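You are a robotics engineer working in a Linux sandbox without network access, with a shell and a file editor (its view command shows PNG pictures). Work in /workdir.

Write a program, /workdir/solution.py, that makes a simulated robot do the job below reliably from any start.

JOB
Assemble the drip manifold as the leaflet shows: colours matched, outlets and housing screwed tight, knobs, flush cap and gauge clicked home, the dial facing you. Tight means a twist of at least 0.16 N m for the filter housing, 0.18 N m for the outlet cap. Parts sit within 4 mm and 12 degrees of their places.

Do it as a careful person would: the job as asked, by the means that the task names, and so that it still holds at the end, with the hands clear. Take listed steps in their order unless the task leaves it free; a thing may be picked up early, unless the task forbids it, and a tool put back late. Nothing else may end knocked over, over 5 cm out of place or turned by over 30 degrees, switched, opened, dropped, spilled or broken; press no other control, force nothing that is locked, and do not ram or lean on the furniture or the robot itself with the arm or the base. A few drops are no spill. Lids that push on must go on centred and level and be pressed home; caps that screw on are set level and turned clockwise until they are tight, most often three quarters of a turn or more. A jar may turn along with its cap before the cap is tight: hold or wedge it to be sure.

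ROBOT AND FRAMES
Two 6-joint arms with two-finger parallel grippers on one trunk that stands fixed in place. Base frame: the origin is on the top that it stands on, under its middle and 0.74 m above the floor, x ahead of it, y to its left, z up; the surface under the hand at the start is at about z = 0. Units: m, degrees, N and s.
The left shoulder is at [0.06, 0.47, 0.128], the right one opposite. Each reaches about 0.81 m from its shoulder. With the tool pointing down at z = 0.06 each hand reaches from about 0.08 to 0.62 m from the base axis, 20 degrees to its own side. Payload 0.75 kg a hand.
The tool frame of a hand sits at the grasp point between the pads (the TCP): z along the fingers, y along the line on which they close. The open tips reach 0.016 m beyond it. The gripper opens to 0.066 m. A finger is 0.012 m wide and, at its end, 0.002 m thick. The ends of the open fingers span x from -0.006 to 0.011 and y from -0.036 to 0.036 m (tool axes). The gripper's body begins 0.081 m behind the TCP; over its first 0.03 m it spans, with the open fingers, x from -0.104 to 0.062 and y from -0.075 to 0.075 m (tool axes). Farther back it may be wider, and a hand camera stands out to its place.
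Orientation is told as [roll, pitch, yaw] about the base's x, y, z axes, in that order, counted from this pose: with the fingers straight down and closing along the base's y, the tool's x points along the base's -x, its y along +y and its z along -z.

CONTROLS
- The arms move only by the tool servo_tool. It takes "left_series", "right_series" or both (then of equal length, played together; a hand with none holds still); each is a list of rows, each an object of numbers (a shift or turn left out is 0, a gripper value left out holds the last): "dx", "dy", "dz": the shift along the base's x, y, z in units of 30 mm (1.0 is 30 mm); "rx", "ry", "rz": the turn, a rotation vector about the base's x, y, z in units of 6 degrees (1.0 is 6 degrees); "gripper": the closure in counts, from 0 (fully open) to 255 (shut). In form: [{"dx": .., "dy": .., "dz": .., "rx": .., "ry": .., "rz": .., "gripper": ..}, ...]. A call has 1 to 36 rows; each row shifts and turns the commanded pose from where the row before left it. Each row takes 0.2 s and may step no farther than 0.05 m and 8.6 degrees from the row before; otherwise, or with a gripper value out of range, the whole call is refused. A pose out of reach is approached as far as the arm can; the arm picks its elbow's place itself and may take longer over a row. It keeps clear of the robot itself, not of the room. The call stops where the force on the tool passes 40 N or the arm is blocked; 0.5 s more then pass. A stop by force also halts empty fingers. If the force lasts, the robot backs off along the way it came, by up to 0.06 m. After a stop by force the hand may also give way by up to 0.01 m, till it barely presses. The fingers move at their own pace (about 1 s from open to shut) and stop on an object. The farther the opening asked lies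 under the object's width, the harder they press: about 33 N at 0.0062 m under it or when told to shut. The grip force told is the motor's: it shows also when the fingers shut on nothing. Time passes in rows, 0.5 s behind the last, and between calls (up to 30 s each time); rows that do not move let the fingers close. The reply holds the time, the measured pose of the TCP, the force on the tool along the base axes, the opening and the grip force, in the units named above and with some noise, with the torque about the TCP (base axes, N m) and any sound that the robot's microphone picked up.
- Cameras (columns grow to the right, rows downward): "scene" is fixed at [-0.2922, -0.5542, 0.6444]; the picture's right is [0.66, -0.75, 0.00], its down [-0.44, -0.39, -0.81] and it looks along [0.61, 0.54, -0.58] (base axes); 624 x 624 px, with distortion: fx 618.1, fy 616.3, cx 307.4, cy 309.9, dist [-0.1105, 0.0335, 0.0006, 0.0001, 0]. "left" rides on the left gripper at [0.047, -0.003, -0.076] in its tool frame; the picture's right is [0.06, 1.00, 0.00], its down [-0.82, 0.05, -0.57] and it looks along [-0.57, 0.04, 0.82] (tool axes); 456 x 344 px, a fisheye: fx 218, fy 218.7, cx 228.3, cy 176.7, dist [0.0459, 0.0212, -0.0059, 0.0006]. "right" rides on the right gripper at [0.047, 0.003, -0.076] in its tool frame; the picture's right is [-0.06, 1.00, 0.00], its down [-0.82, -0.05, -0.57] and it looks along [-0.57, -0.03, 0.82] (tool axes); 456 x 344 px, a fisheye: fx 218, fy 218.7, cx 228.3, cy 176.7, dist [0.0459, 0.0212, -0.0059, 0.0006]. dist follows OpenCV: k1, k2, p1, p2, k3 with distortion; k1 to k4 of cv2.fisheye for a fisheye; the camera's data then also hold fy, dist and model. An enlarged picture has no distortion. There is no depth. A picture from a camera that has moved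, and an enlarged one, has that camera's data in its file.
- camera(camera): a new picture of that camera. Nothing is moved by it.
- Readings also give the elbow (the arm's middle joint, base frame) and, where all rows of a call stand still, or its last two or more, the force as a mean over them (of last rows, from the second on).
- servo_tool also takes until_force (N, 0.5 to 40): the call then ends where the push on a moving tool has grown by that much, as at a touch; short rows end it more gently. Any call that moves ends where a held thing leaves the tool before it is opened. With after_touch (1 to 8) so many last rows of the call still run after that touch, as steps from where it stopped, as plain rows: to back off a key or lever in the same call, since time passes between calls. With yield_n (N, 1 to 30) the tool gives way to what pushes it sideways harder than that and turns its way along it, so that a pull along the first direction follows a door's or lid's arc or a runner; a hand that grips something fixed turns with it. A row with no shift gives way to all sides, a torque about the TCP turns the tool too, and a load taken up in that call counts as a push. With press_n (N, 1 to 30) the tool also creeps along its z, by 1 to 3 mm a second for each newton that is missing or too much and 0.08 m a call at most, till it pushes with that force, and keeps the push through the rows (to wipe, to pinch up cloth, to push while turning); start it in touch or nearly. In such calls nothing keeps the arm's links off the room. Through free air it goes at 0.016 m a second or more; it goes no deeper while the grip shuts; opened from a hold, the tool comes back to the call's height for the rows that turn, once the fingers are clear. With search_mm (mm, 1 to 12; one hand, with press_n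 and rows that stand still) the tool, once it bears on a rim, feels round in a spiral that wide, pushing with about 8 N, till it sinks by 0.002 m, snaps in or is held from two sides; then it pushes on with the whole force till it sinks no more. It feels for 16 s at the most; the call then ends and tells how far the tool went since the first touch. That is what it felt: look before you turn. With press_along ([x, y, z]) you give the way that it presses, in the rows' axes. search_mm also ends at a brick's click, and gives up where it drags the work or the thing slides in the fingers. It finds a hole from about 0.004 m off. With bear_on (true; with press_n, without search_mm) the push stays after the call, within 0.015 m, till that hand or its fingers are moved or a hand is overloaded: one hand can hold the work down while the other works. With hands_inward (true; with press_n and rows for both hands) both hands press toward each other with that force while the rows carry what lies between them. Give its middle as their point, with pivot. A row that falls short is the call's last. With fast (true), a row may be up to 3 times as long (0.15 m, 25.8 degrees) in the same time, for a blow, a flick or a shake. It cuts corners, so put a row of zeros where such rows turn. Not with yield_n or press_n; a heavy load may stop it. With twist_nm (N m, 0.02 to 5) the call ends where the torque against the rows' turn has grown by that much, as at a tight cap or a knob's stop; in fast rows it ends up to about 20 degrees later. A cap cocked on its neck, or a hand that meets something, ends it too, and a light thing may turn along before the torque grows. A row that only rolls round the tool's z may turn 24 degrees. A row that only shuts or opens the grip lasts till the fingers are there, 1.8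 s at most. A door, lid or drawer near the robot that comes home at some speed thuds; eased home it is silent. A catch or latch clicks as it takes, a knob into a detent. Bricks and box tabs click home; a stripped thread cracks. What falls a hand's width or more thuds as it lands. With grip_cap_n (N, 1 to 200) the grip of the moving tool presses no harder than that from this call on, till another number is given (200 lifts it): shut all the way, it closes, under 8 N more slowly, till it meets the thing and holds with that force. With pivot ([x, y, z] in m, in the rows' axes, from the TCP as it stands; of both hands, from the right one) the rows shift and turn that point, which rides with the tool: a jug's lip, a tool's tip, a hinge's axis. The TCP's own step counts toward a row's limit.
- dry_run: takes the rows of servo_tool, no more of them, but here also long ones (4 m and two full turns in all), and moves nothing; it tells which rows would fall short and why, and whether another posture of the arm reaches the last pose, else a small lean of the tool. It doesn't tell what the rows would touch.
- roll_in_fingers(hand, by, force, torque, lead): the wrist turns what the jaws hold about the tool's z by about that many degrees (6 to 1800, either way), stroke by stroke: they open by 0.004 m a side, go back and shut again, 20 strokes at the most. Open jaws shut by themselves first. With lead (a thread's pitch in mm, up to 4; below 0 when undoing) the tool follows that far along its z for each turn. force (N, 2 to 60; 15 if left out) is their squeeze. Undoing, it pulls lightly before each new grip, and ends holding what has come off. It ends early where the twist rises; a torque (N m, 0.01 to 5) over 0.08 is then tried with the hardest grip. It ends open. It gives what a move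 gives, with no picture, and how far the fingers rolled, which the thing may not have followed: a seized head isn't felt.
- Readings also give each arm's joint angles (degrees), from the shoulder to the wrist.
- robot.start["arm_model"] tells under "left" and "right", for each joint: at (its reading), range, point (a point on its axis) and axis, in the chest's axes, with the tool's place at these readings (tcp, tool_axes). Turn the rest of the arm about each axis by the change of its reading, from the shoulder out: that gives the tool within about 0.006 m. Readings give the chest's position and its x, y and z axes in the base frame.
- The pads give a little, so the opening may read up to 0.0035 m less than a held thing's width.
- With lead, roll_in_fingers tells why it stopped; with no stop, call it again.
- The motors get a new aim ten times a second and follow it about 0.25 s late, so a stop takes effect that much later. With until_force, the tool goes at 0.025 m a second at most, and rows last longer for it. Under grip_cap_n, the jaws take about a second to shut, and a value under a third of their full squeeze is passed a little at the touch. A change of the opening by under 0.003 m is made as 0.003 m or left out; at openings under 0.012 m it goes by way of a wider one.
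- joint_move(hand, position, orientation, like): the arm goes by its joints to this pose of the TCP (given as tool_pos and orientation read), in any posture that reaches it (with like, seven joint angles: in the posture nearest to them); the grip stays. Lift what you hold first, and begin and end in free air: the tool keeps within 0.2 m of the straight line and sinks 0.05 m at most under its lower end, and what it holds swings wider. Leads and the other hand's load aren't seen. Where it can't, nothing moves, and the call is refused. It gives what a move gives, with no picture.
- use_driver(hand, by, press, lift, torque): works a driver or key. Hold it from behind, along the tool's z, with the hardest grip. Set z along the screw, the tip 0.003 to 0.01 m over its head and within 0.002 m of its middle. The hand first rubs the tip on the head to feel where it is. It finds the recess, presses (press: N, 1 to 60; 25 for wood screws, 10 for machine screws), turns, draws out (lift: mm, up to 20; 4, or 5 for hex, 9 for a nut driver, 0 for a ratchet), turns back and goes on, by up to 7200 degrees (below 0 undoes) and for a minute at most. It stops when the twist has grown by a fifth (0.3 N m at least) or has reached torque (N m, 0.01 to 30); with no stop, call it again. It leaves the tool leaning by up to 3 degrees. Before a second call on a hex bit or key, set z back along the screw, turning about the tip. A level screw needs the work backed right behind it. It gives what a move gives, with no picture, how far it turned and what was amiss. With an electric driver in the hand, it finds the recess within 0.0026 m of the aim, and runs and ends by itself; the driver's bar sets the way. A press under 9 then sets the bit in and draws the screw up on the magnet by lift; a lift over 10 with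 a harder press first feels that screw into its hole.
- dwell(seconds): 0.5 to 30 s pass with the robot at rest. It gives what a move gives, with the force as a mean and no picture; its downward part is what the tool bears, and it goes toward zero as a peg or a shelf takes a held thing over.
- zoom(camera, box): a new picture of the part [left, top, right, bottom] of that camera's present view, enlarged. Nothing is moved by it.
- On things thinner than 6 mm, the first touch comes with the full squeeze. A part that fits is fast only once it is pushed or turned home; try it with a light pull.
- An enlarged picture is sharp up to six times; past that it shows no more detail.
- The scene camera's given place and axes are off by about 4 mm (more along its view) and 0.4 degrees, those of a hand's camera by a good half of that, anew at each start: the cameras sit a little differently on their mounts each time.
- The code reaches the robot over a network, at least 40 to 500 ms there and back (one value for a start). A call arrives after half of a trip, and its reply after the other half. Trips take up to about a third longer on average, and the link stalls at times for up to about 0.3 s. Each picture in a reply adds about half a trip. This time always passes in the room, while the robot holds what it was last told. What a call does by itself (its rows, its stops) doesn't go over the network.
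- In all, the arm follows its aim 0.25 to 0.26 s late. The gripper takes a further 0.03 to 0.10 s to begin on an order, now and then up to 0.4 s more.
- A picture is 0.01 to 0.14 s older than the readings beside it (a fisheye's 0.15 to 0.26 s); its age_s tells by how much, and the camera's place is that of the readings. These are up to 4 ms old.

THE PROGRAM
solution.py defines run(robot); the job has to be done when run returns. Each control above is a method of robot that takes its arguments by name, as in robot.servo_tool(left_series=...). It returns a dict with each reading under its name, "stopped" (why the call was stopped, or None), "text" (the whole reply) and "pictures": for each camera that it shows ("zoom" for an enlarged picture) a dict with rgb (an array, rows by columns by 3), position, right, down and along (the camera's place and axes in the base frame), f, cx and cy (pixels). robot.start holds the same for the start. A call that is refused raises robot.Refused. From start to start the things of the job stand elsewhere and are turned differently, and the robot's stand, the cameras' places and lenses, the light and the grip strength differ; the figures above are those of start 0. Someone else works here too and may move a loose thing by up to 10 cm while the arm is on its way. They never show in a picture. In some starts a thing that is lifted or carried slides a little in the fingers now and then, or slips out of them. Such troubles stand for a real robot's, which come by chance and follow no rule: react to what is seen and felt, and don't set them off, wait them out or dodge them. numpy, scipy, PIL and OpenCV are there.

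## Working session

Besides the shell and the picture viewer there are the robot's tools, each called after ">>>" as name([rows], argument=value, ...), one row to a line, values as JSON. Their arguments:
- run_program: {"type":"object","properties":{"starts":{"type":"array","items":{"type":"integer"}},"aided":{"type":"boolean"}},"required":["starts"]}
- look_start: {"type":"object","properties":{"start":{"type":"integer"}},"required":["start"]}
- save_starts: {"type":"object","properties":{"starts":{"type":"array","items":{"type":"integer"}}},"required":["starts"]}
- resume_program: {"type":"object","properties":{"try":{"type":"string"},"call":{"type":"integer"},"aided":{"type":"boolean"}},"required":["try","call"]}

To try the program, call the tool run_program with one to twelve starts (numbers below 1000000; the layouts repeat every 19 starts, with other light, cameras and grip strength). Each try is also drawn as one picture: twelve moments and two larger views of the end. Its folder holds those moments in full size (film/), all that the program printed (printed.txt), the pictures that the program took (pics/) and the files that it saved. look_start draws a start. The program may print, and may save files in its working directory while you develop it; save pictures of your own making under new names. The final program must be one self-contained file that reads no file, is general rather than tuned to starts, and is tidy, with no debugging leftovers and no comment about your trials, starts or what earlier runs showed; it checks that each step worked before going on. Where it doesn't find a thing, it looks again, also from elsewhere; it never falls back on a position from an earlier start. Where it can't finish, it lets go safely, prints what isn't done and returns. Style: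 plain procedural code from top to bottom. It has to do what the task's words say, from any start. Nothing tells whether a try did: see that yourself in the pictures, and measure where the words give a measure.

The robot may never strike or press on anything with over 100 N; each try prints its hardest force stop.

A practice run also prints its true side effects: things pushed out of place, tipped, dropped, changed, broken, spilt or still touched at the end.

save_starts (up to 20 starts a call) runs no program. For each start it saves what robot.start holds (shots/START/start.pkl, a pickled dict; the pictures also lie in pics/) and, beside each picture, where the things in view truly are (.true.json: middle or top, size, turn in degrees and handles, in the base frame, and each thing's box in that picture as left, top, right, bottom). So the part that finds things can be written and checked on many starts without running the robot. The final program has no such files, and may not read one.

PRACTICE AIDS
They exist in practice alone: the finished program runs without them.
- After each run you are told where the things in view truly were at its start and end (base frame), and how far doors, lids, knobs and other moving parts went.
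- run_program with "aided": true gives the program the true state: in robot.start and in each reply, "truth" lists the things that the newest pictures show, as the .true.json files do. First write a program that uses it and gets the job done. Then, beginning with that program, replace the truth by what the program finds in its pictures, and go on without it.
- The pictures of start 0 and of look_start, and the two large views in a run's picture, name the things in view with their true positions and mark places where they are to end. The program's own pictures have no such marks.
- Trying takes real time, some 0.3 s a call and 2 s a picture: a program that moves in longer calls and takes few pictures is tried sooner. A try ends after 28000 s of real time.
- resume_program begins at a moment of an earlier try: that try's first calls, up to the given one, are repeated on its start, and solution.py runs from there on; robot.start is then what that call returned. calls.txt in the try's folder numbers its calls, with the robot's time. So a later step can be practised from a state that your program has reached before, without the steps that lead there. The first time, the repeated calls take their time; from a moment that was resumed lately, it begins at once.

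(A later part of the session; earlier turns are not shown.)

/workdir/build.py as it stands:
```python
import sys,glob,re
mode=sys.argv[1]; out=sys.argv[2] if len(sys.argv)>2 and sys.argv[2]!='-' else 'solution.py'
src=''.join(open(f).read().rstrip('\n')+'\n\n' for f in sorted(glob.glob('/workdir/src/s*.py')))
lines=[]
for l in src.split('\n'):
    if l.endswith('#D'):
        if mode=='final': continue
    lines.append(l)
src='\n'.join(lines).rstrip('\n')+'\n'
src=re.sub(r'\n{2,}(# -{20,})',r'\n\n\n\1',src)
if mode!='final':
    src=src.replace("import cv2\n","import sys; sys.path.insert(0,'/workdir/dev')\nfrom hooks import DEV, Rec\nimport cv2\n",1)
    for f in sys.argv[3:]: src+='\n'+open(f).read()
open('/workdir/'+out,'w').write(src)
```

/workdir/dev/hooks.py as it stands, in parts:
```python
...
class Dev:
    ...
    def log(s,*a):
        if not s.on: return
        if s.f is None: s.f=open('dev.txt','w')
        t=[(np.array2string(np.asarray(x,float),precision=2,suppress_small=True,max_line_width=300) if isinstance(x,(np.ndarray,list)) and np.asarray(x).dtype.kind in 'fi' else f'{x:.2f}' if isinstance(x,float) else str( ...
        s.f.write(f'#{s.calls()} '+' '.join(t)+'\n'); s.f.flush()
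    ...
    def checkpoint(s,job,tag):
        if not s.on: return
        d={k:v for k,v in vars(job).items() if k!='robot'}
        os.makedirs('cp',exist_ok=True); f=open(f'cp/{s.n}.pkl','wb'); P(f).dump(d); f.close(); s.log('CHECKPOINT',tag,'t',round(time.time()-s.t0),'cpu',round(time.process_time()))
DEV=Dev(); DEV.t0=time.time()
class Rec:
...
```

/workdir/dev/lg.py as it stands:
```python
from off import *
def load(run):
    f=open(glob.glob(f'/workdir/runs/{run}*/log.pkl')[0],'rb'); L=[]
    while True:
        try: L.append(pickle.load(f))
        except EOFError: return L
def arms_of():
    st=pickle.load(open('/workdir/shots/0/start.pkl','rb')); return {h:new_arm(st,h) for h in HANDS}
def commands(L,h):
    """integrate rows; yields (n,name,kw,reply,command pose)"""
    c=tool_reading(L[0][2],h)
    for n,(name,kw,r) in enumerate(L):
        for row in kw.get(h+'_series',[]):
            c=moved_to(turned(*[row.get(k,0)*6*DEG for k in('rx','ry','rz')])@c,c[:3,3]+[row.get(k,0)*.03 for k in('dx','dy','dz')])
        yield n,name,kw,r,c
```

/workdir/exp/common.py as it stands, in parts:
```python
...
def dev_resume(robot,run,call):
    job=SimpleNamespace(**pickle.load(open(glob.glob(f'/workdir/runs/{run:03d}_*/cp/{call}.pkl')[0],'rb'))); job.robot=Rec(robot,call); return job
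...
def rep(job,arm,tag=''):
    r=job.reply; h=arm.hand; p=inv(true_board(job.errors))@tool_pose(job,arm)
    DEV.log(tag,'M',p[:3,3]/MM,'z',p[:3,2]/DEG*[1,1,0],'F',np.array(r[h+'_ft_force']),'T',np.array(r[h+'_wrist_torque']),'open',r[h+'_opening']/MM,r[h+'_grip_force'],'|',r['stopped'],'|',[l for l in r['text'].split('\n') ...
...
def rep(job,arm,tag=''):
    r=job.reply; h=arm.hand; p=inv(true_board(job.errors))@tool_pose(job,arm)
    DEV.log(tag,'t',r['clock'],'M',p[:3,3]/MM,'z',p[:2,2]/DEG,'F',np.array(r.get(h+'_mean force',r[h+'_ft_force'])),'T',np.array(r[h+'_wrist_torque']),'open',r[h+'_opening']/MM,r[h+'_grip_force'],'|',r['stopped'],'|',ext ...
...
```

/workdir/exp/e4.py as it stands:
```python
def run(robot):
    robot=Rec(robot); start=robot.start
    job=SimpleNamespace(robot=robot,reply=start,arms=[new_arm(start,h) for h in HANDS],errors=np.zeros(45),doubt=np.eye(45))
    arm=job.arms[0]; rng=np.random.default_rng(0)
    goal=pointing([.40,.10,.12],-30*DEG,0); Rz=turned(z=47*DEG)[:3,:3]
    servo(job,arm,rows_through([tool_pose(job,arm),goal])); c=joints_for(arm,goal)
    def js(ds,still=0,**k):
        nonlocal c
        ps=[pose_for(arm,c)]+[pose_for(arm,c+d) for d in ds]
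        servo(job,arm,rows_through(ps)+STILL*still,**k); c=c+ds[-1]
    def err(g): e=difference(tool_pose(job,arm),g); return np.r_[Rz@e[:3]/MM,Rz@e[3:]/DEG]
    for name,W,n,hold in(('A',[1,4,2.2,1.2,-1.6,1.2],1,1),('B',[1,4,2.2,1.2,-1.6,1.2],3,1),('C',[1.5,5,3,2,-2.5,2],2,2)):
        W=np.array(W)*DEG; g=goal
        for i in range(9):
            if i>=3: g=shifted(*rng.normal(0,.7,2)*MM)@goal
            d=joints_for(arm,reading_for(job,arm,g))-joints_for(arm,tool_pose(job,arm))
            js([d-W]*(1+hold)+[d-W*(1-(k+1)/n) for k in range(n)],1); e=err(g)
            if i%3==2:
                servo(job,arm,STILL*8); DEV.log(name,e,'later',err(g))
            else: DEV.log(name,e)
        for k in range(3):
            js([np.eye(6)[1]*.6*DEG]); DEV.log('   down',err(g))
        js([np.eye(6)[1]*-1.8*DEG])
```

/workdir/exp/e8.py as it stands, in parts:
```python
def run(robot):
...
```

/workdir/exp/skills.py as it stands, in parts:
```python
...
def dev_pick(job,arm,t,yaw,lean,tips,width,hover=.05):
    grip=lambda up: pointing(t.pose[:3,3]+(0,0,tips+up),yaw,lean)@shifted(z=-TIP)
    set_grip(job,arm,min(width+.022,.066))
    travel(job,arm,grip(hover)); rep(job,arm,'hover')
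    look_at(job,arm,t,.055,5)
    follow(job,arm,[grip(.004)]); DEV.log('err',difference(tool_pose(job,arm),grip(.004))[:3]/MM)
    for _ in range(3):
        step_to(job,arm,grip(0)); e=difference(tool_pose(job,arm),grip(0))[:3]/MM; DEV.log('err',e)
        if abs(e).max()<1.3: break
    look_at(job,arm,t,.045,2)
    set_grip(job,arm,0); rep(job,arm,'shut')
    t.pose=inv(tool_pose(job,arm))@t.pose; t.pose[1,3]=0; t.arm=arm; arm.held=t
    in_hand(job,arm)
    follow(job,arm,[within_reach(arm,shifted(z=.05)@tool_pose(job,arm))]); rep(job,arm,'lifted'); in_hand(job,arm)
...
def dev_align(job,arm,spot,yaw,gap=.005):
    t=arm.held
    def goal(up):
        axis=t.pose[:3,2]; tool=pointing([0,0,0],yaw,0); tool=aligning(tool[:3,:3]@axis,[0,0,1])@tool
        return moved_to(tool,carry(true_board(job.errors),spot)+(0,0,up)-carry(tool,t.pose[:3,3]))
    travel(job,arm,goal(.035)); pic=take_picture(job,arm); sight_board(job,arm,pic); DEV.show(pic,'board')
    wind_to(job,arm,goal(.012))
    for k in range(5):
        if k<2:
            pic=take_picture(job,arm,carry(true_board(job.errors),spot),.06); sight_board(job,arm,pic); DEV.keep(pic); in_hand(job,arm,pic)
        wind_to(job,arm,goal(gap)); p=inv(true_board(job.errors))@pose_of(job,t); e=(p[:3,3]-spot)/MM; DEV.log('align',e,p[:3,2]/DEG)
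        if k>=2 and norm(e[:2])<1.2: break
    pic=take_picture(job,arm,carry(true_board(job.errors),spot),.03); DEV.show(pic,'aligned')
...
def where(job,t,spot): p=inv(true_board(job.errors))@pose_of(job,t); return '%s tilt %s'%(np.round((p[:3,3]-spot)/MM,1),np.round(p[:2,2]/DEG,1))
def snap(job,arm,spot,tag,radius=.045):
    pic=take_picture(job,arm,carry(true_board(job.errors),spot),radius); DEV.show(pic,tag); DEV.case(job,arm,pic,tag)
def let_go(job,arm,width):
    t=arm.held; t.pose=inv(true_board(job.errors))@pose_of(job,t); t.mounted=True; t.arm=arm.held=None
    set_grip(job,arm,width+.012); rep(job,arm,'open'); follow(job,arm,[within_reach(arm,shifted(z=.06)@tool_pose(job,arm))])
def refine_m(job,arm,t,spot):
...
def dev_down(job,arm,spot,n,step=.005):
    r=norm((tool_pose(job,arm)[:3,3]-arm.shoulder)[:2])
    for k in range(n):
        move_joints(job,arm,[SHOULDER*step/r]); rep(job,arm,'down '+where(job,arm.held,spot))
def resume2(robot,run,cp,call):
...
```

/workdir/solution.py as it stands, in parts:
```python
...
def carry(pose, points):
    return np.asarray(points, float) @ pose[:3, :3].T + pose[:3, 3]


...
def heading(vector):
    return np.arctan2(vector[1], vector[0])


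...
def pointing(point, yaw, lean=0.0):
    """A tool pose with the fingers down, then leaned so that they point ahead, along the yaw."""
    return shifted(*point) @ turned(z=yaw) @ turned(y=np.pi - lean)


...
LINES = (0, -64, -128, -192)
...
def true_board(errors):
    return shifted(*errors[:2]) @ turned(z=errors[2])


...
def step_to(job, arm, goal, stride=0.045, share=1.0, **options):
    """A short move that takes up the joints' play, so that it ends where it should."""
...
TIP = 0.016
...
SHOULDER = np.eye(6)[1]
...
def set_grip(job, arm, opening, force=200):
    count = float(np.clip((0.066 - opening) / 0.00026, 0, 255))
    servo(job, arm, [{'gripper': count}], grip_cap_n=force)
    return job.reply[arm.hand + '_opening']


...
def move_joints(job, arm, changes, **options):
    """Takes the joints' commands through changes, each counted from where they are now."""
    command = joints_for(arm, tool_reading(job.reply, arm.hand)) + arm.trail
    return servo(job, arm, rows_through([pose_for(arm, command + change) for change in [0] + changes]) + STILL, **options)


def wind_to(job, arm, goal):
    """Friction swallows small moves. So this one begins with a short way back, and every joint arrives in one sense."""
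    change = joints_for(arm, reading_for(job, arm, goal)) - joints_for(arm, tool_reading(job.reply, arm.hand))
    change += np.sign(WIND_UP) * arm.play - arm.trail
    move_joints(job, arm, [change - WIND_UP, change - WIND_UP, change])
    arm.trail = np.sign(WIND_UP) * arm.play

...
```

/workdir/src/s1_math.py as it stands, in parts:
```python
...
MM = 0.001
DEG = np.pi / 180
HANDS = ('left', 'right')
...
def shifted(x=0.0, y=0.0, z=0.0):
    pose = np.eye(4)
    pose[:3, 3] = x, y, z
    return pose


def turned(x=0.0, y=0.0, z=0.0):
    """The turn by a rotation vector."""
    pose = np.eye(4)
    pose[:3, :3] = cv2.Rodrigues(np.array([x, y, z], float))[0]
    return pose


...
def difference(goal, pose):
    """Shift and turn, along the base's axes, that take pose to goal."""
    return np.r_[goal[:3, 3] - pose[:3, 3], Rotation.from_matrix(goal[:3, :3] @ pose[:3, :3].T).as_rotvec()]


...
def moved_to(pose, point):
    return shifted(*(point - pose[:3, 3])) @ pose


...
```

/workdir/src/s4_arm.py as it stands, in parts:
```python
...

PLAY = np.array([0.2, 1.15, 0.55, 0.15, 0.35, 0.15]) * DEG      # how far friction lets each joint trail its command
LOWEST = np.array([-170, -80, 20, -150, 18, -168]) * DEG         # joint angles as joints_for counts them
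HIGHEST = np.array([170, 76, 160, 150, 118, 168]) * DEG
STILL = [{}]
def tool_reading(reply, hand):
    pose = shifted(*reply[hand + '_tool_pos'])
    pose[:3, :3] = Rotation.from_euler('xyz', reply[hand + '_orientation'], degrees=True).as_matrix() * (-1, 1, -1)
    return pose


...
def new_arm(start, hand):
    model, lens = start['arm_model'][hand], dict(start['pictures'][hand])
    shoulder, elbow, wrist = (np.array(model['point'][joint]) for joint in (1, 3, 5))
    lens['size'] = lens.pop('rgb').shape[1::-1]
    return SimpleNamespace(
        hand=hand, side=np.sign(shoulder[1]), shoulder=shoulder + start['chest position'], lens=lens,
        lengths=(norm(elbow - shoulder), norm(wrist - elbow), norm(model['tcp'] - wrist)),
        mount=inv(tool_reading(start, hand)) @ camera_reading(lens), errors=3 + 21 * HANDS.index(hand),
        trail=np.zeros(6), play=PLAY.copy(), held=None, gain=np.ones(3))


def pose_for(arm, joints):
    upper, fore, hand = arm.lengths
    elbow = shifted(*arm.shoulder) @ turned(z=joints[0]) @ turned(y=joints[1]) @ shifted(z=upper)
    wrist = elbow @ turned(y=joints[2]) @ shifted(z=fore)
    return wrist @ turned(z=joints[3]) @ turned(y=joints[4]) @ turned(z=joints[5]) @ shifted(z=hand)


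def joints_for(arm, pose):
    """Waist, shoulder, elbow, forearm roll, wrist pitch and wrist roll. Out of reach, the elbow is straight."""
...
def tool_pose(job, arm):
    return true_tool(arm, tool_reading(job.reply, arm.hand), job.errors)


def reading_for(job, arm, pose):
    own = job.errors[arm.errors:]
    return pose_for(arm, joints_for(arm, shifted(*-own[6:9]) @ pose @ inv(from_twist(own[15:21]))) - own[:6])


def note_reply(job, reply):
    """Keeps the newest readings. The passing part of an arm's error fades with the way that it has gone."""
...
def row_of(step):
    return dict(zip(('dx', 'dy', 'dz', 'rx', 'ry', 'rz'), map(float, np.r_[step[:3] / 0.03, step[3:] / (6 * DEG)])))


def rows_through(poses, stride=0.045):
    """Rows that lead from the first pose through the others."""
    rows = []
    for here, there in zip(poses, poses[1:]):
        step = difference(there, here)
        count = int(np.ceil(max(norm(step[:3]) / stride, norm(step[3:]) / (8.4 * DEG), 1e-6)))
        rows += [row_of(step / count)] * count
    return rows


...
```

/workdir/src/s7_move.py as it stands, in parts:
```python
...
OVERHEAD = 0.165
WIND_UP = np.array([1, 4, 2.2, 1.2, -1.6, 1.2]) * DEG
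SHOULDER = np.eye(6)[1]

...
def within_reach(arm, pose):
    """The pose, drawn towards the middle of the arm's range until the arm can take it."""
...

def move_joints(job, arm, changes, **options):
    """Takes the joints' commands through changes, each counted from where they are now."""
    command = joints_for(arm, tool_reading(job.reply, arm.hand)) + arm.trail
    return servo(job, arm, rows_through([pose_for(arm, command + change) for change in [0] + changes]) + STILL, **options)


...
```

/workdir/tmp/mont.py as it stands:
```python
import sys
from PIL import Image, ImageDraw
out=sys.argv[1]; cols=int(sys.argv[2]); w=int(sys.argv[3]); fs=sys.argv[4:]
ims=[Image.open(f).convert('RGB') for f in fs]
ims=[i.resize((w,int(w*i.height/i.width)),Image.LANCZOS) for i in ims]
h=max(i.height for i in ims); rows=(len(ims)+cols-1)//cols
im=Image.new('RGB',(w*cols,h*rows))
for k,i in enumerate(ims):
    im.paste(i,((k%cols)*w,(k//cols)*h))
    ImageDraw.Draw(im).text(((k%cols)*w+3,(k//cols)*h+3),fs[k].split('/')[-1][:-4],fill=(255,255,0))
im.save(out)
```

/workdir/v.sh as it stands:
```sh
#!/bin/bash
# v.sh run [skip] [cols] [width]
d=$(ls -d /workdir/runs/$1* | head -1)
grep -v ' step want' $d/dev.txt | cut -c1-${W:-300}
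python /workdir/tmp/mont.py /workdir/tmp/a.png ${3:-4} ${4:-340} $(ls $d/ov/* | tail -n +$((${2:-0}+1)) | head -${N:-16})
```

```bash
cd /workdir && cat > dev/t6.py <<'EOF'
from lg import *
from scipy.optimize import least_squares
def taus(A,j,r,h):
    w=lambda j: pose_for(A,j)@shifted(z=-A.lengths[2])
    J=np.array([difference(w(j+d),w(j)) for d in np.eye(6)*1e-5]).T/1e-5
    return -J.T@np.r_[r.get(h+'_mean force',r[h+'_ft_force']),r[h+'_wrist_torque']]
if __name__=='__main__':
  for run,h in(('022','left'),('015','right'),('011','left'),('010','left')):
    L=load(run); A=arms_of()[h]; D=[]; c0=tool_reading(L[0][2],h)
    for n,name,kw,r,c in commands(L,h):
        if name=='servo_tool' and h+'_series' in kw:
            if r['stopped']: break
            j=joints_for(A,tool_reading(r,h)); D.append((j,c,taus(A,j,r,h)))
    def trails(x): return np.array([joints_for(A,moved_to(c@inv(c0)@turned(*x[3:6])@c0,c[:3,3]+x[:3]))-j for j,c,t in D])
    T=np.array([d[2] for d in D])
    def res(x): return np.r_[((trails(x)/DEG-T*x[6:12]-x[12:18])).ravel(),x[12:18]*.3,x[:3]*10,x[3:6]]
    s=least_squares(res,np.zeros(18),loss='soft_l1',f_scale=.1); x=s.x
    print(run,h,len(D),'deg/Nm',x[6:12].round(3).tolist(),'bias',x[12:],'c0',x[:3]/MM,x[3:6]/DEG,'\n   rms',res(x)[:-12].reshape(-1,6).std(0),'trail sd',(trails(x)/DEG).std(0),'tau 5/95',np.percentile(T,[5,95],axis=0).round(2).tolist())
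    if run=='022':
        for t,d in list(zip(trails(x)/DEG,T))[::2]: print(t,d)
  print('long moves')
  for run in('013_start1','013_start3','013_start9'):
    L=load(run); pj={}
    for n,(name,kw,r) in enumerate(L):
      for h in HANDS:
        if name=='servo_tool' and h+'_series' in kw:
            A=arms_of()[h]; j=joints_for(A,tool_reading(r,h))
            if h in pj and n%2==0: print(run[-2:],h[0],'j',(j/DEG).round(),'sign',np.sign(j-pj[h]).astype(int),'tau',taus(A,j,r,h))
            pj[h]=j
EOF
python dev/t6.py
```

```text
022 left 42 deg/Nm [0.159, 0.456, 0.2, 0.127, 0.206, 4.644] bias [ 0.   -0.01 -0.02  0.   -0.01  0.  ] c0 [-1.86  0.89 -1.39] [-0.75  0.43  0.03] 
   rms [0.15 0.22 0.37 0.14 0.27 0.24] trail sd [0.16 0.42 0.39 0.14 0.28 0.25] tau 5/95 [[-0.25, -0.37, -1.1, -0.06, -0.42, -0.01], [0.5, 2.04, 1.6, 0.13, 0.26, 0.06]]
[ 0.08  0.76  0.33 -0.16 -0.46  0.28] [-0.27  1.77  0.46 -0.02 -0.37  0.  ]
[ 0.02  0.74  0.3  -0.16 -0.01  0.12] [ 0.35  1.86  1.51  0.09 -0.38  0.04]
[ 0.38  0.63  0.75 -0.16 -0.45  0.59] [ 0.36  1.58  1.45  0.11 -0.38  0.02]
[ 0.23  1.01  0.22  0.24 -0.19  0.48] [ 0.34  2.01  1.6   0.07 -0.38  0.05]
[ 0.21  0.95  0.11  0.24 -0.23  0.45] [ 0.15  1.48  1.19  0.08 -0.34  0.05]
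[ 0.16  0.9   0.04  0.25 -0.2   0.4 ] [ 0.14  1.49  0.93  0.12 -0.28  0.09]
[ 0.2   0.74  0.1  -0.05 -0.02 -0.11] [ 0.28  1.57  1.51  0.1  -0.4   0.03]
[-0.14  1.1  -0.22  0.05  0.05  0.03] [ 0.18  1.89  1.46  0.13 -0.39  0.02]
[ 0.18  0.72  0.2  -0.16 -0.18  0.38] [-0.    1.45  0.87  0.12 -0.39  0.01]
[ 0.1   0.66  0.3  -0.16  0.07  0.31] [-0.03  1.76  0.58 -0.09  0.06  0.01]
[ 0.08  0.72  0.37 -0.06 -0.06  0.26] [ 0.41  1.31  1.12  0.08 -0.35  0.01]
[ 0.07  0.76  0.29 -0.06 -0.12  0.16] [ 0.11  1.76  1.49  0.09 -0.42  0.02]
[-0.19  0.68  0.07  0.15  0.37 -0.24] [0.19 1.64 0.51 0.04 0.11 0.03]
[-0.05  0.85  0.1   0.05  0.18 -0.18] [ 0.11  1.89  0.93 -0.   -0.07  0.02]
[ 0.14  0.65  0.35 -0.06 -0.17  0.13] [-0.02  2.1   1.1   0.16 -0.09  0.03]
[ 0.05  0.78  0.06  0.05  0.29 -0.19] [ 0.32  2.06  1.67  0.09 -0.38  0.05]
[ 0.04  0.38  0.52 -0.06  0.02  0.23] [-0.06  1.3   0.35  0.13  0.21  0.04]
[-0.25  0.42  0.66  0.05 -0.05 -0.08] [-0.33  1.83  0.95  0.09 -0.2   0.03]
[-0.27 -0.27 -0.21  0.05  0.01 -0.3 ] [-0.25 -0.18 -1.1  -0.03  0.33 -0.01]
[-0.19 -0.02 -0.37 -0.05  0.12 -0.2 ] [-0.21 -0.36 -1.24  0.08 -0.05 -0.02]
[-0.07 -0.15 -0.22 -0.05 -0.2   0.01] [ 0.42 -0.37 -1.08 -0.06  0.21 -0.  ]
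015 right 32 deg/Nm [0.015, 0.22, 0.147, 0.27, 0.505, 0.297] bias [ 0.1  -0.17 -0.67  0.05 -0.02  0.  ] c0 [-1.36  0.12 10.03] [ 1.01 -0.64  0.2 ] 
   rms [0.16 0.38 0.3  0.18 0.27 0.27] trail sd [0.16 0.86 0.39 0.19 0.33 0.27] tau 5/95 [[-0.23, -2.42, -1.72, -0.1, -0.43, -0.05], [0.7, 7.76, 3.18, 0.13, 0.41, 0.08]]
011 left 40 deg/Nm [0.317, 0.427, 0.338, 1.393, 0.593, 1.926] bias [ 0.11 -0.6  -0.16  0.    0.13  0.  ] c0 [-0.29  2.04  2.06] [-0.41  0.05  0.26] 
   rms [0.06 0.15 0.22 0.11 0.19 0.17] trail sd [0.08 0.45 0.41 0.13 0.26 0.18] tau 5/95 [[-0.32, -0.67, -1.57, -0.03, -0.39, -0.02], [0.18, 2.04, 1.32, 0.07, 0.35, 0.06]]
010 left 193 deg/Nm [0.059, 0.454, 0.088, 0.403, -0.022, 0.376] bias [-0.36 -1.17  0.51 -0.23  0.2  -0.  ] c0 [-5.87  0.57  3.2 ] [-0.59  0.19 -0.24] 
   rms [0.08 0.2  0.22 0.12 0.17 0.1 ] trail sd [0.08 0.78 0.25 0.12 0.17 0.1 ] tau 5/95 [[-0.52, -3.45, -1.73, -0.07, -0.39, -0.03], [0.43, 1.91, 1.25, 0.08, 0.38, 0.04]]
long moves
t1 l j [-58.  10.  78. -12. 100. -59.] sign [-1 -1  1 -1  1 -1] tau [-0.11 -2.54  1.11 -0.09  0.31 -0.02]
t1 l j [-20.   1.  88.  -6. 105. -21.] sign [ 1 -1  1  1  1  1] tau [ 0.34 -0.15  0.04  0.12  0.31 -0.01]
t1 l j [-21.  20.  70.  -0.  90. -20.] sign [-1  1 -1  1 -1  1] tau [ 0.13  1.35 -1.37 -0.02 -0.26 -0.03]
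t1 l j [-47.  35.  57.  -1.  88.  42.] sign [-1  1 -1 -1 -1  1] tau [-0.3   1.42 -1.66  0.1   0.21  0.05]
t1 l j [-57.  15.  91.   7.  51. -15.] sign [-1 -1  1  1 -1 -1] tau [-0.19 -2.25  1.47  0.1  -0.3   0.05]
t1 l j [ -50.   34.   59.    1.   89. -100.] sign [ 1  1 -1 -1  1 -1] tau [ 0.37  1.53 -1.57 -0.12  0.3  -0.04]
t1 l j [  9. -10.  93.  -2.  99.   8.] sign [ 1 -1  1 -1  1  1] tau [ 0.12 -1.1  -1.52 -0.11  0.34  0.03]
t3 l j [-58.  11.  78. -12.  99. -59.] sign [-1 -1  1 -1  1 -1] tau [-0.2  -2.44  1.27 -0.13 -0.11  0.02]
t3 l j [-20.   1.  88.  -6. 105. -21.] sign [ 1 -1  1  1  1  1] tau [ 0.22 -0.95  1.7   0.08  0.27 -0.03]
t3 l j [-21.  20.  71.   0.  90. -21.] sign [-1  1 -1  1 -1  1] tau [-0.02  1.24 -1.97  0.11 -0.33 -0.01]
t3 l j [-47.  35.  57.  -1.  88.  42.] sign [-1  1 -1 -1 -1  1] tau [-0.26  1.44 -1.67 -0.02  0.33  0.05]
t3 l j [-57.  15.  90.   8.  51. -15.] sign [-1 -1  1  1 -1 -1] tau [ 0.1  -2.88  1.15  0.06 -0.31  0.  ]
t3 l j [ -50.   33.   60.    1.   88. -100.] sign [ 1  1 -1 -1  1 -1] tau [ 0.35  1.61 -1.72 -0.11  0.26 -0.03]
t3 l j [  8. -10.  93.  -2.  99.   8.] sign [ 1 -1  1 -1  1  1] tau [ 0.24 -1.79 -1.83 -0.11  0.33  0.06]
t9 l j [-57.   9.  78. -13. 100. -59.] sign [-1 -1  1 -1  1 -1] tau [-0.29 -2.57  1.32 -0.12  0.32 -0.  ]
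t9 l j [-21.   2.  88.  -6. 104. -22.] sign [ 1 -1  1  1  1  1] tau [ 0.21 -0.96  1.41  0.07  0.34  0.04]
t9 l j [-20.  20.  71.   0.  90. -20.] sign [ 1  1 -1  1 -1  1] tau [ 0.2   1.09 -2.24  0.09 -0.35  0.02]
t9 l j [-47.  35.  57.  -2.  89.  43.] sign [-1  1 -1 -1 -1  1] tau [ 0.2   1.56 -1.97 -0.06  0.32  0.02]
t9 l j [-58.  15.  90.   8.  51. -17.] sign [-1 -1  1  1 -1 -1] tau [-0.04 -2.71  1.61  0.07 -0.32  0.03]
t9 l j [ -50.   34.   59.    1.   89. -100.] sign [ 1  1 -1 -1  1 -1] tau [ 0.28  1.57 -1.1  -0.08  0.12 -0.02]
t9 l j [  9. -10.  94.  -2.  98.   8.] sign [ 1 -1  1 -1  1  1] tau [ 0.37 -1.63 -2.31 -0.    0.32  0.02]
```

```bash
cd /workdir && python - <<'EOF'
s=open('src/s4_arm.py').read()
s=s.replace("PLAY = np.array([0.2, 1.15, 0.55, 0.15, 0.35, 0.15]) * DEG      # how far friction lets each joint trail its command\n",
"""GIVE = np.array([0.45, 0.455, 0.4, 1.3, 0.8, 2.5]) * DEG         # how far each joint trails its command, per N m
PLAY = GIVE * [[-0.25, -2.5, -1.7, -0.11, -0.33, -0.04], [0.3, 1.7, 1.4, 0.11, 0.35, 0.04]]      # by friction alone
""")
s=s.replace("        trail=np.zeros(6), play=PLAY.copy(), held=None,","        held=None,")
a=s.index("def rows_through")
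s=s[:a]+'''def rows_through(arm, commands, stride=0.045, turn=8.4):
    """Rows that lead the joints' commands from the first set of angles through the others."""
    rows, poses = [], [pose_for(arm, command) for command in commands]
    for here, there in zip(poses, poses[1:]):
        step = difference(there, here)
        count = int(np.ceil(max(norm(step[:3]) / stride, norm(step[3:]) / (turn * DEG), 1e-6)))
        rows += [row_of(step / count)] * count
    return rows


def servo(job, arm, rows, **options):
    """Plays rows. Returns why the call stopped, if it did."""
    for first in range(0, len(rows), 36):
        note_reply(job, job.robot.servo_tool(**{arm.hand + '_series': rows[first:first + 36]}, **options))
        if job.reply['stopped']:
            break
    return job.reply['stopped']


def joints_at(job, arm, pose):
    return joints_for(arm, reading_for(job, arm, pose))


def joint_state(job, arm):
    """The joints' angles and, reckoned from the motors' torque, how far their commands lead them."""
    joints = joints_for(arm, tool_reading(job.reply, arm.hand))
    wrists = [pose_for(arm, joints + step) @ shifted(z=-arm.lengths[2]) for step in np.eye(7, 6, -1) * 1e-6]
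    slopes = np.array([difference(wrist, wrists[0]) for wrist in wrists[1:]]) / 1e-6
    force = job.reply.get(arm.hand + '_mean force', job.reply[arm.hand + '_ft_force'])
    return joints, -GIVE * (slopes @ np.r_[force, job.reply[arm.hand + '_wrist_torque']])


def commands_for(job, arm, path):
    """The present command, and those that take the joints along a path in spite of their friction."""
    here, lead = joint_state(job, arm)
    commands = [here + lead]
    for there in path:
        here, lead = there, np.clip(lead + 6 * (there - here), *PLAY)
        commands.append(there + lead)
    return commands


def follow(job, arm, poses, stride=0.045, **options):
    commands = commands_for(job, arm, [joints_at(job, arm, pose) for pose in poses])
    return servo(job, arm, rows_through(arm, commands, stride) + STILL, **options)


def relax(job, arm):
    """Takes the command back to where the arm is, so that it presses no more."""
    joints, lead = joint_state(job, arm)
    servo(job, arm, rows_through(arm, [joints + lead, joints]))
'''
open('src/s4_arm.py','w').write(s)
s=open('src/s7_move.py').read()
s=s.replace("WIND_UP = np.array([1, 4, 2.2, 1.2, -1.6, 1.2]) * DEG\n","RUN_UP = np.array([0.5, 1.2, 1.0, 0.6, 0.8, 0.6]) * DEG\n")
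a=s.index("def move_joints")
s=s[:a]+'''def approach(job, arm, goal, back=0.02, again=False, stride=0.005):
    """Friction swallows small moves and fast ones scatter. So this one takes a run-up from above and arrives slowly."""
    there = joints_at(job, arm, goal)
    run_up = there - joints_at(job, arm, within_reach(arm, shifted(z=back) @ goal))
    run_up = np.where(run_up < -0.3 * RUN_UP, -1, 1) * np.maximum(abs(run_up), RUN_UP)
    lead = joint_state(job, arm)[1] if again else np.where(run_up > 0, PLAY[1], PLAY[0])
    rows = rows_through(arm, commands_for(job, arm, [there - run_up]) + [there - run_up + lead])
    rows.insert(-1, {})
    return servo(job, arm, rows + rows_through(arm, [there - run_up + lead, there + lead], stride) + STILL)
'''
open('src/s7_move.py','w').write(s)
EOF
cat > exp/e8.py <<'EOF'
def run(robot):
    robot=Rec(robot); start=robot.start
    job=SimpleNamespace(robot=robot,reply=start,arms=[new_arm(start,h) for h in HANDS],errors=np.zeros(45),doubt=np.eye(45))
    arm=job.arms[0]
    for P,yaw in (([.40,.10,.14],-40),([.25,.25,.10],30),([.44,.07,.14],-46)):
        goal=within_reach(arm,pointing(P,yaw*DEG,0)); Rz=turned(z=-heading(goal[:3,3]-arm.shoulder))[:3,:3]
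        def show(tag):
            e=difference(tool_pose(job,arm),goal); j,l=joint_state(job,arm)
            DEV.log(tag,job.reply['clock'],'e',Rz@e[:3]/MM,Rz@e[3:]/DEG,'je',(j-joints_at(job,arm,goal))/DEG,'tau',l/GIVE)
        for back,stride in((.02,.005),(.03,.005),(.02,.003)):
            follow(job,arm,[within_reach(arm,shifted(.02,.03,.08)@goal),within_reach(arm,shifted(z=.045)@goal)])
            for k in range(4): approach(job,arm,goal,back,k>0,stride); show(f'{back} {stride} {k}')
EOF
python build.py dev solution.py exp/e8.py
```

```text
(no output)
```

>>> run_program(starts=[0])

```text
start 0: the program ran to its end; ended at 135 s after 45 calls; force stops 0; side effects: none; picture: runs/023_start0/film.png
truly, at the start (base frame, m): drip manifold middle [0.393, -0.001, 0.039], turned -90.0 degrees; filter screen middle [0.238, 0.164, 0.029], turned 63.0 degrees; flow insert middle [0.109, -0.04, 0.013], turned -79.0 degrees; line marker middle [0.321, -0.298, 0.056], turned -89.0 degrees; flow insert middle [0.256, 0.053, 0.013], turned 61.0 degrees; line marker middle [0.413, -0.297, 0.056], turned -89.0 degrees; flow insert middle [0.17, -0.149, 0.013], turned 24.0 degrees; line marker middle [0.275, -0.299, 0.056], turned -89.0 degrees; flow insert middle [0.155, 0.226, 0.013], turned -161.0 degrees; line marker middle [0.367, -0.298, 0.056], turned -89.0 degrees; filter housing middle [0.459, 0.347, 0.025], turned -21.0 degrees; pressure gauge middle [0.264, 0.279, 0.01], turned -160.0 degrees; outlet cap middle [0.267, 0.444, 0.021], turned -105.0 degrees; valve knob middle [0.214, 0.109, 0.008], turned -3.0 degrees; outlet cap middle [0.357, 0.376, 0.021], turned -61.0 degrees; valve knob middle [0.3, -0.387, 0.008], turned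 165.0 degrees
truly, at the end (base frame, m): drip manifold middle [0.393, -0.001, 0.039], turned -90.0 degrees; filter screen middle [0.238, 0.164, 0.029], turned 63.0 degrees; flow insert middle [0.109, -0.04, 0.013], turned -79.0 degrees; line marker middle [0.321, -0.298, 0.056], turned -89.0 degrees; flow insert middle [0.256, 0.053, 0.013], turned 61.0 degrees; line marker middle [0.413, -0.297, 0.056], turned -89.0 degrees; flow insert middle [0.17, -0.149, 0.013], turned 24.0 degrees; line marker middle [0.275, -0.299, 0.056], turned -89.0 degrees; flow insert middle [0.155, 0.226, 0.013], turned -161.0 degrees; line marker middle [0.367, -0.298, 0.056], turned -89.0 degrees; filter housing middle [0.459, 0.347, 0.025], turned -21.0 degrees; pressure gauge middle [0.264, 0.279, 0.01], turned -160.0 degrees; outlet cap middle [0.267, 0.444, 0.021], turned -105.0 degrees; valve knob middle [0.214, 0.109, 0.008], turned -3.0 degrees; outlet cap middle [0.357, 0.376, 0.021], turned -61.0 degrees; valve knob middle [0.3, -0.387, 0.008], turned 165.0 degrees
```

```bash
cd /workdir && cat runs/023_start0/dev.txt
```

```text
#2 0.02 0.005 0 5.20 e [-2.    2.11  1.3 ] [0.3  0.04 0.4 ] je [ 0.12 -0.46  0.52  0.3  -0.02 -0.29] tau [ 0.38  1.67  1.37  0.09 -0.37  0.04]
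#3 0.02 0.005 1 8.30 e [ 0.01 -0.28  1.3 ] [-0.11  0.09 -0.3 ] je [ 0.01  0.06 -0.35 -0.11  0.38  0.32] tau [ 0.27  1.91  1.44  0.05 -0.41  0.02]
#4 0.02 0.005 2 11.50 e [ 0.49  1.72 -1.5 ] [0.3  0.04 0.2 ] je [ 0.08  0.17 -0.    0.3  -0.13 -0.14] tau [ 0.2   1.81  0.13  0.07 -0.05 -0.  ]
#5 0.02 0.005 3 14.60 e [ 1.07 -0.17  1.5 ] [-0.09 -0.11 -0.1 ] je [ 0.02  0.14 -0.53 -0.09  0.27  0.12] tau [ 0.14  1.55  1.15  0.07 -0.39  0.02]
#7 0.03 0.005 0 20.00 e [-2.22  0.54 -4.1 ] [-0.13  0.18  0.5 ] je [ 0.11 -0.31  1.3  -0.13 -0.81 -0.38] tau [-0.    1.32  0.85  0.01 -0.37  0.01]
#8 0.03 0.005 1 23.60 e [-0.44  0.26 -2.4 ] [ 0.21 -0.07 -0.1 ] je [-0.05 -0.13  0.68  0.21 -0.62  0.03] tau [ 0.09  1.67  0.99  0.08 -0.22  0.04]
#9 0.03 0.005 2 27.20 e [-0.38  0.62  0.2 ] [-0.1  -0.01 -0.2 ] je [ 0.11 -0.1   0.14 -0.1  -0.04  0.32] tau [ 0.36  1.56  1.45  0.02 -0.4   0.01]
#10 0.03 0.005 3 30.80 e [ 0.26 -1.05 -0.1 ] [-0.07 -0.21 -0.  ] je [-0.09 -0.11  0.21 -0.07 -0.31 -0.09] tau [ 0.07  1.73  1.35  0.01 -0.38 -0.04]
#12 0.02 0.003 0 36.60 e [-2.78  0.52 -0.  ] [-0.14  0.28  0.1 ] je [ 0.11 -0.42  0.71 -0.14 -0.    0.02] tau [-0.13  1.49  1.25  0.04 -0.4   0.02]
#13 0.02 0.003 1 40.50 e [-1.17 -0.69 -0.9 ] [0.28 0.14 0.1 ] je [-0.19 -0.15  0.43  0.28 -0.14 -0.31] tau [ 0.02  1.38  1.44  0.1  -0.4  -0.  ]
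#14 0.02 0.003 2 44.60 e [-0.51  0.33 -0.1 ] [-0.2  -0.03 -0.4 ] je [ 0.12 -0.14  0.25 -0.2  -0.14  0.53] tau [ 0.01  1.69  1.52  0.04 -0.39  0.04]
#15 0.02 0.003 3 48.50 e [0.35 0.09 1.8 ] [ 0.11 -0.09  0.  ] je [-0.03 -0.01 -0.33  0.11  0.25 -0.04] tau [-0.06  1.58  1.33  0.13 -0.4   0.01]
#17 0.02 0.005 0 54.20 e [ 0.98 -0.85 -1.5 ] [0.09 0.49 0.  ] je [-0.23  0.62 -0.36  0.1   0.22 -0.28] tau [-0.07  1.02  1.24  0.06 -0.42  0.02]
#18 0.02 0.005 1 56.80 e [1.18 0.3  0.2 ] [ 0.1  -0.02 -0.1 ] je [-0.01  0.18 -0.24  0.11  0.04  0.04] tau [ 0.3   1.3   1.   -0.05 -0.18 -0.04]
#19 0.02 0.005 2 59.30 e [-2.26 -0.16 -0.7 ] [-0.29  0.06  0.  ] je [ 0.17 -0.31  0.48 -0.33 -0.12  0.32] tau [ 0.41  1.36  1.55  0.05 -0.2   0.08]
#20 0.02 0.005 3 61.90 e [ 0.85 -1.    1.5 ] [ 0.1  -0.02 -0.1 ] je [-0.26  0.01 -0.33  0.11  0.3  -0.21] tau [ 0.13  1.36  1.43  0.11 -0.38  0.08]
#22 0.03 0.005 0 66.80 e [-1.66  1.44 -2.4 ] [-0.18  0.14  0.3 ] je [ 0.41  0.    0.51 -0.2  -0.38  0.2 ] tau [ 0.13  1.2   1.46  0.11 -0.35  0.05]
#23 0.03 0.005 1 70.00 e [-0.57  0.1   0.7 ] [-0.08  0.12 -0.2 ] je [ 0.07 -0.09 -0.05 -0.09  0.26  0.31] tau [-0.02  1.16  1.31  0.11 -0.43  0.06]
#24 0.03 0.005 2 72.90 e [-0.07 -0.08 -1.  ] [ 0.29 -0.06 -0.1 ] je [-0.22  0.04  0.17  0.33 -0.27 -0.27] tau [ 0.34  1.25  1.15  0.01 -0.16  0.05]
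#25 0.03 0.005 3 76.10 e [0.34 1.16 0.3 ] [ 0.02  0.1  -0.1 ] je [ 0.21  0.1  -0.17  0.02  0.17  0.31] tau [-0.1   1.26  1.37  0.09 -0.38 -0.  ]
#27 0.02 0.003 0 81.00 e [-1.91  0.85 -2.4 ] [-0.12  0.43  0.1 ] je [ 0.25  0.15  0.36 -0.13 -0.07  0.21] tau [-0.33  1.04  1.55  0.07 -0.37 -0.02]
#28 0.02 0.003 1 84.00 e [ 0.62 -0.66  0.8 ] [-0.12 -0.08  0.1 ] je [-0.05 -0.01 -0.16 -0.13  0.09 -0.09] tau [ 0.43  1.3   1.44  0.13 -0.4   0.07]
#29 0.02 0.003 2 87.00 e [-2.07 -0.72  0.7 ] [-0.04 -0.2   0.  ] je [-0.12 -0.56  0.46 -0.04 -0.09 -0.1 ] tau [ 0.15  1.07  1.24  0.13 -0.39  0.08]
#30 0.02 0.003 3 89.90 e [ 0.92 -0.   -0.9 ] [-0.06  0.22 -0.1 ] je [ 0.04  0.38 -0.22 -0.07  0.06  0.17] tau [ 0.26  1.36  1.59  0.11 -0.36  0.07]
#32 0.02 0.005 0 96.00 e [-1.47  2.23 -3.1 ] [-0.1  0.2  0.3] je [ 0.27 -0.5   1.53 -0.1  -0.83 -0.04] tau [ 0.38  1.09  1.11  0.1  -0.37  0.02]
#33 0.02 0.005 1 98.90 e [-0.49 -0.22  4.1 ] [-0.1 -0.2 -0. ] je [ 0.01 -0.25 -0.32 -0.1   0.37 -0.  ] tau [ 0.01  1.91  1.17  0.07 -0.42  0.  ]
#34 0.02 0.005 2 101.80 e [-0.37  0.77 -1.2 ] [0.1 0.1 0.1] je [ 0.04 -0.08  0.38  0.1  -0.2  -0.04] tau [ 0.71  1.89  1.    0.08 -0.3   0.01]
#35 0.02 0.005 3 104.80 e [ 0.87 -0.69 -1.6 ] [ 0.  -0.1  0. ] je [-0.07  0.13  0.08  0.   -0.3  -0.07] tau [ 0.34  1.88  1.34  0.07 -0.39  0.02]
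#37 0.03 0.005 0 109.70 e [-1.04 -0.66  2.  ] [ 0.1 -0.3  0.2] je [-0.11 -0.77  1.04  0.1  -0.57 -0.29] tau [ 0.09  1.9   1.08  0.1  -0.37 -0.02]
#38 0.03 0.005 1 112.80 e [ 0.4  1.  -0.2] [ 0.1  0.  -0.2] je [ 0.07  0.16 -0.26  0.1   0.1   0.28] tau [ 0.28  1.33  0.95  0.07 -0.42  0.03]
#39 0.03 0.005 2 116.00 e [-0.97 -0.87  0.  ] [-0.  0. -0.] je [-0.09 -0.41  0.77 -0.   -0.35 -0.09] tau [ 0.25  2.15  1.3   0.11 -0.39 -0.  ]
#40 0.03 0.005 3 119.10 e [ 0.06  0.36 -0.7 ] [-0.1  0.1  0.2] je [ 0.07  0.13 -0.11 -0.1   0.08 -0.14] tau [ 0.25  2.01  0.85  0.07 -0.37  0.  ]
#42 0.02 0.003 0 124.40 e [-2.23  1.57 -1.  ] [0.1 0.4 0.3] je [ 0.13 -0.41  0.96  0.1  -0.15 -0.16] tau [ 0.62  1.97 -0.02  0.06 -0.27  0.01]
#43 0.02 0.003 1 127.90 e [ 1.01 -0.68 -0.4 ] [-0.1 -0.3 -0.3] je [-0.03 -0.04  0.16 -0.1  -0.41  0.25] tau [ 0.26  1.41  1.05  0.09 -0.37  0.  ]
#44 0.02 0.003 2 131.50 e [ 0.21  0.08 -2.  ] [ 0.2  0.3 -0.1] je [-0.06  0.42 -0.4   0.2   0.28  0.07] tau [ 0.49  0.84  0.83  0.06 -0.37  0.02]
#45 0.02 0.003 3 135.10 e [-0.9  -0.66  1.3 ] [ 0.1 -0.1  0. ] je [-0.11 -0.46  0.59  0.1  -0.24 -0.09] tau [ 0.42  1.79  0.58  0.08 -0.33  0.02]
```

```bash
cd /workdir && python - <<'EOF'
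s=open('exp/skills.py').read()
s=s.replace("""    follow(job,arm,[grip(.004)]); DEV.log('err',difference(tool_pose(job,arm),grip(.004))[:3]/MM)
    for _ in range(3):
        step_to(job,arm,grip(0)); e=difference(tool_pose(job,arm),grip(0))[:3]/MM; DEV.log('err',e)
        if abs(e).max()<1.3: break
""","""    for k in range(3):
        approach(job,arm,grip(0 if k else .002),.03 if k==0 else .02,k>0); e=difference(tool_pose(job,arm),grip(0))[:3]/MM; DEV.log('err',e)
        if abs(e).max()<2: break
""")
s=s.replace("wind_to(job,arm,goal(.012))","approach(job,arm,goal(.008))").replace("wind_to(job,arm,goal(gap))","approach(job,arm,goal(gap),again=True)").replace("if k<2:","if k<1:").replace("if k>=2 and norm(e[:2])<1.2","if norm(e[:2])<.9")
s=s.replace("        move_joints(job,arm,[SHOULDER*step/r]);","        c=sum(joint_state(job,arm)); servo(job,arm,rows_through(arm,[c,c+SHOULDER*step/r])+STILL);")
s=s.replace("    set_grip(job,arm,width+.012)","    relax(job,arm); rep(job,arm,'relaxed'); set_grip(job,arm,width+.012)")
open('exp/skills.py','w').write(s)
EOF
cat > exp/e7.py <<'EOF'
def run(robot):
    job=dev_resume(robot,21,117); arm=job.arms[1]
    spot=np.array([0,LINES[2],87])*MM
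    relax(job,arm); rep(job,arm,'relax'); set_grip(job,arm,.046); rep(job,arm,'open')
    P=carry(true_board(job.errors),[0,LINES[2]*MM,.068+.007+TIP]); yaw=heading(-tool_pose(job,arm)[:3,0])
    for k in range(2): approach(job,arm,pointing(P,yaw+20*DEG),again=k>0); rep(job,arm,'step')
    DEV.checkpoint(job,'around')
    for k in range(2):
        note_reply(job,job.robot.roll_in_fingers(hand='right',by=720,force=15,torque=.25,lead=3.5)); rep(job,arm,'roll'); DEV.log(job.reply['right_joint angles'])
    snap(job,arm,spot,'turned'); DEV.checkpoint(job,'turned')
EOF
python build.py dev solution.py exp/common.py exp/skills.py exp/e7.py
```

```text
(no output)
```

>>> resume_program(try="021_start0", call=117)

```text
start 0: the program ran to its end; ended at 254 s after 7 calls; force stops 0; side effects: drip outlet4 is still touched; picture: runs/024_start0/film.png
truly, at the start (base frame, m): drip manifold middle [0.393, -0.001, 0.039], turned -90.0 degrees; filter screen middle [0.238, 0.164, 0.029], turned 63.0 degrees; flow insert middle [0.109, -0.04, 0.013], turned -79.0 degrees; line marker middle [0.321, -0.298, 0.056], turned -89.0 degrees; flow insert middle [0.256, 0.053, 0.013], turned 61.0 degrees; line marker middle [0.413, -0.297, 0.056], turned -89.0 degrees; flow insert middle [0.17, -0.149, 0.013], turned 24.0 degrees; line marker middle [0.275, -0.299, 0.056], turned -89.0 degrees; flow insert middle [0.155, 0.226, 0.013], turned -161.0 degrees; line marker middle [0.367, -0.298, 0.056], turned -89.0 degrees; filter housing middle [0.459, 0.347, 0.025], turned -21.0 degrees; pressure gauge middle [0.264, 0.279, 0.01], turned -160.0 degrees; outlet cap middle [0.267, 0.444, 0.021], turned -105.0 degrees; valve knob middle [0.214, 0.109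, 0.008], turned -3.0 degrees; outlet cap middle [0.357, 0.376, 0.021], turned -61.0 degrees; valve knob middle [0.3, -0.387, 0.008], turned 165.0 degrees
truly, at the end (base frame, m): drip manifold middle [0.393, -0.001, 0.039], turned -90.0 degrees; filter screen middle [0.238, 0.164, 0.029], turned 63.0 degrees; flow insert middle [0.109, -0.04, 0.013], turned -79.0 degrees; line marker middle [0.321, -0.298, 0.056], turned -89.0 degrees; flow insert middle [0.256, 0.053, 0.013], turned 61.0 degrees; line marker middle [0.275, -0.299, 0.056], turned -89.0 degrees; flow insert middle [0.155, 0.226, 0.013], turned -161.0 degrees; filter housing middle [0.459, 0.347, 0.025], turned -21.0 degrees; flush cap middle [0.087, 0.297, 0.008], turned -177.0 degrees; pressure gauge middle [0.264, 0.279, 0.01], turned -160.0 degrees; outlet cap middle [0.267, 0.444, 0.021], turned -105.0 degrees; valve knob middle [0.214, 0.109, 0.008], turned -3.0 degrees; outlet cap middle [0.357, 0.376, 0.021], turned -61.0 degrees; outlet cap middle [0.164, -0.029, 0.021], turned -35.0 degrees; valve knob middle [0.132, -0.314, 0.008], turned 159.0 degrees; outlet cap middle [0.403, -0.107, 0.092], turned -84.0 degrees
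```

```bash
cd /workdir && W=700 ./v.sh 024 0 5 340
```

```text
#118 relax t 188.20 M [   2.16 -126.74   98.11] z [-2.87  2.44] F [-14.1 -13.5 -14.4] T [ 0.29 -0.49 -0.08] open 34.30 32.20 | None | {}
#119 open t 189.30 M [   3.06 -126.63   99.1 ] z [-2.83  2.67] F [-5.24 -4.3  -5.39] T [-0.23  0.07  0.  ] open 46.40 0.10 | None | {}
#120 step t 192.30 M [  -2.58 -130.     85.23] z [-0.64 -0.75] F [2.4 1.9 5.5] T [-0.35  0.19  0.05] open 46.40 0.10 | None | {}
#121 step t 195.00 M [   0.84 -128.19   90.91] z [ 0.03 -0.23] F [1.8 1.7 4.8] T [-0.39  0.17  0.01] open 46.40 0.20 | None | {}
#121 CHECKPOINT around t 109 cpu 0
#122 roll t 225.40 M [  -0.28 -128.97   92.37] z [-0.37 -0.46] F [-2.3 -1.8  0. ] T [0.16 0.05 0.03] open 34.50 15.80 | the arm has no room for the strokes | {'fingers rolled': 3.0, 'strokes': 3}
#122 [ 47.7  30.8   0.   71.8  -1.3  76.  166.3]
#123 roll t 253.90 M [  -0.81 -129.86   91.58] z [-1.35  0.29] F [-0.8  1.7  1.8] T [-0.42 -0.13  0.02] open 34.30 15.90 | the arm has no room for the strokes | {'fingers rolled': 3.0, 'strokes': 3}
#123 [ 47.1  30.8   0.   72.    0.   76.  175.2]
#124 CHECKPOINT turned t 210 cpu 0
```

```bash
cd /workdir && python - <<'EOF'
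s=open('src/s4_arm.py').read()
s=s.replace("""    return joints, -GIVE * (slopes @ np.r_[force, job.reply[arm.hand + '_wrist_torque']])""","""    lead = -GIVE * (slopes @ np.r_[force, job.reply[arm.hand + '_wrist_torque']])
    return joints, 0.4 * lead + 0.6 * np.clip(lead, *PLAY)""")
open('src/s4_arm.py','w').write(s)
EOF
cat > exp/e7.py <<'EOF'
def run(robot):
    job=dev_resume(robot,24,121); arm=job.arms[1]
    spot=np.array([0,LINES[2],87])*MM; R=np.eye(6)[5]
    def roll(a,turn=8.4,**k):
        c=sum(joint_state(job,arm)); servo(job,arm,rows_through(arm,[c+R*a*DEG*i/4 for i in range(5)],turn=turn)+STILL*2,**k); rep(job,arm,'roll %.1f j6 %.1f'%(job.reply['right_joint angles'][6],joint_state(job,arm)[0][5]/DEG))
    roll(300,23)
    set_grip(job,arm,0); rep(job,arm,'shut'); DEV.checkpoint(job,'regrip')
    for k in range(24):
        roll(-13)
        if job.reply['stopped'] or 'heard' in job.reply : break
    snap(job,arm,spot,'turned'); DEV.checkpoint(job,'turned')
EOF
python - <<'EOF'
import sys; sys.path.insert(0,'/workdir/dev')
from lg import *
L=load('024'); A=arms_of()['right']; print(joints_for(A,tool_reading(L[4][2],'right'))/DEG, L[4][2]['right_joint angles'])
EOF
```

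```text
[ 47.67  42.11  60.73  -1.39  75.38 154.01] [47.7, 30.8, 0.0, 72.0, -1.3, 75.3, 153.9]
```

```bash
cd /workdir && sed -i 's/roll(300,23)/roll(-300,23)/; s/roll(-13)/roll(13)/; s/for i in range(5)\]/for i in range(5)]/' exp/e7.py && python build.py dev solution.py exp/common.py exp/skills.py exp/e7.py
```

```text
(no output)
```

>>> resume_program(try="024_start0", call=121)

```text
start 0: the program ran to its end; ended at 222 s after 14 calls; force stops 0; side effects: drip outlet4 is still touched; picture: runs/025_start0/film.png
truly, at the start (base frame, m): drip manifold middle [0.393, -0.001, 0.039], turned -90.0 degrees; filter screen middle [0.238, 0.164, 0.029], turned 63.0 degrees; flow insert middle [0.109, -0.04, 0.013], turned -79.0 degrees; line marker middle [0.321, -0.298, 0.056], turned -89.0 degrees; flow insert middle [0.256, 0.053, 0.013], turned 61.0 degrees; line marker middle [0.413, -0.297, 0.056], turned -89.0 degrees; flow insert middle [0.17, -0.149, 0.013], turned 24.0 degrees; line marker middle [0.275, -0.299, 0.056], turned -89.0 degrees; flow insert middle [0.155, 0.226, 0.013], turned -161.0 degrees; line marker middle [0.367, -0.298, 0.056], turned -89.0 degrees; filter housing middle [0.459, 0.347, 0.025], turned -21.0 degrees; pressure gauge middle [0.264, 0.279, 0.01], turned -160.0 degrees; outlet cap middle [0.267, 0.444, 0.021], turned -105.0 degrees; valve knob middle [0.214, 0.109, 0.008], turned -3.0 degrees; outlet cap middle [0.357, 0.376, 0.021], turned -61.0 degrees; valve knob middle [0.3, -0.387, 0.008], turned 165.0 degrees
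truly, at the end (base frame, m): drip manifold middle [0.379, -0.024, 0.039], turned -95.0 degrees; filter screen middle [0.238, 0.164, 0.029], turned 63.0 degrees; flow insert middle [0.109, -0.04, 0.013], turned -79.0 degrees; line marker middle [0.321, -0.298, 0.056], turned -89.0 degrees; flow insert middle [0.256, 0.053, 0.013], turned 61.0 degrees; line marker middle [0.413, -0.297, 0.056], turned -89.0 degrees; line marker middle [0.275, -0.299, 0.056], turned -89.0 degrees; flow insert middle [0.155, 0.226, 0.013], turned -161.0 degrees; filter housing middle [0.459, 0.347, 0.025], turned -21.0 degrees; flush cap middle [0.087, 0.297, 0.008], turned -177.0 degrees; pressure gauge middle [0.264, 0.279, 0.01], turned -160.0 degrees; outlet cap middle [0.267, 0.444, 0.021], turned -105.0 degrees; valve knob middle [0.214, 0.109, 0.008], turned -3.0 degrees; outlet cap middle [0.357, 0.376, 0.021], turned -61.0 degrees; valve knob middle [0.3, -0.387, 0.008], turned 165.0 degrees; outlet cap middle [0.164, -0.029, 0.021], turned -35.0 degrees
```

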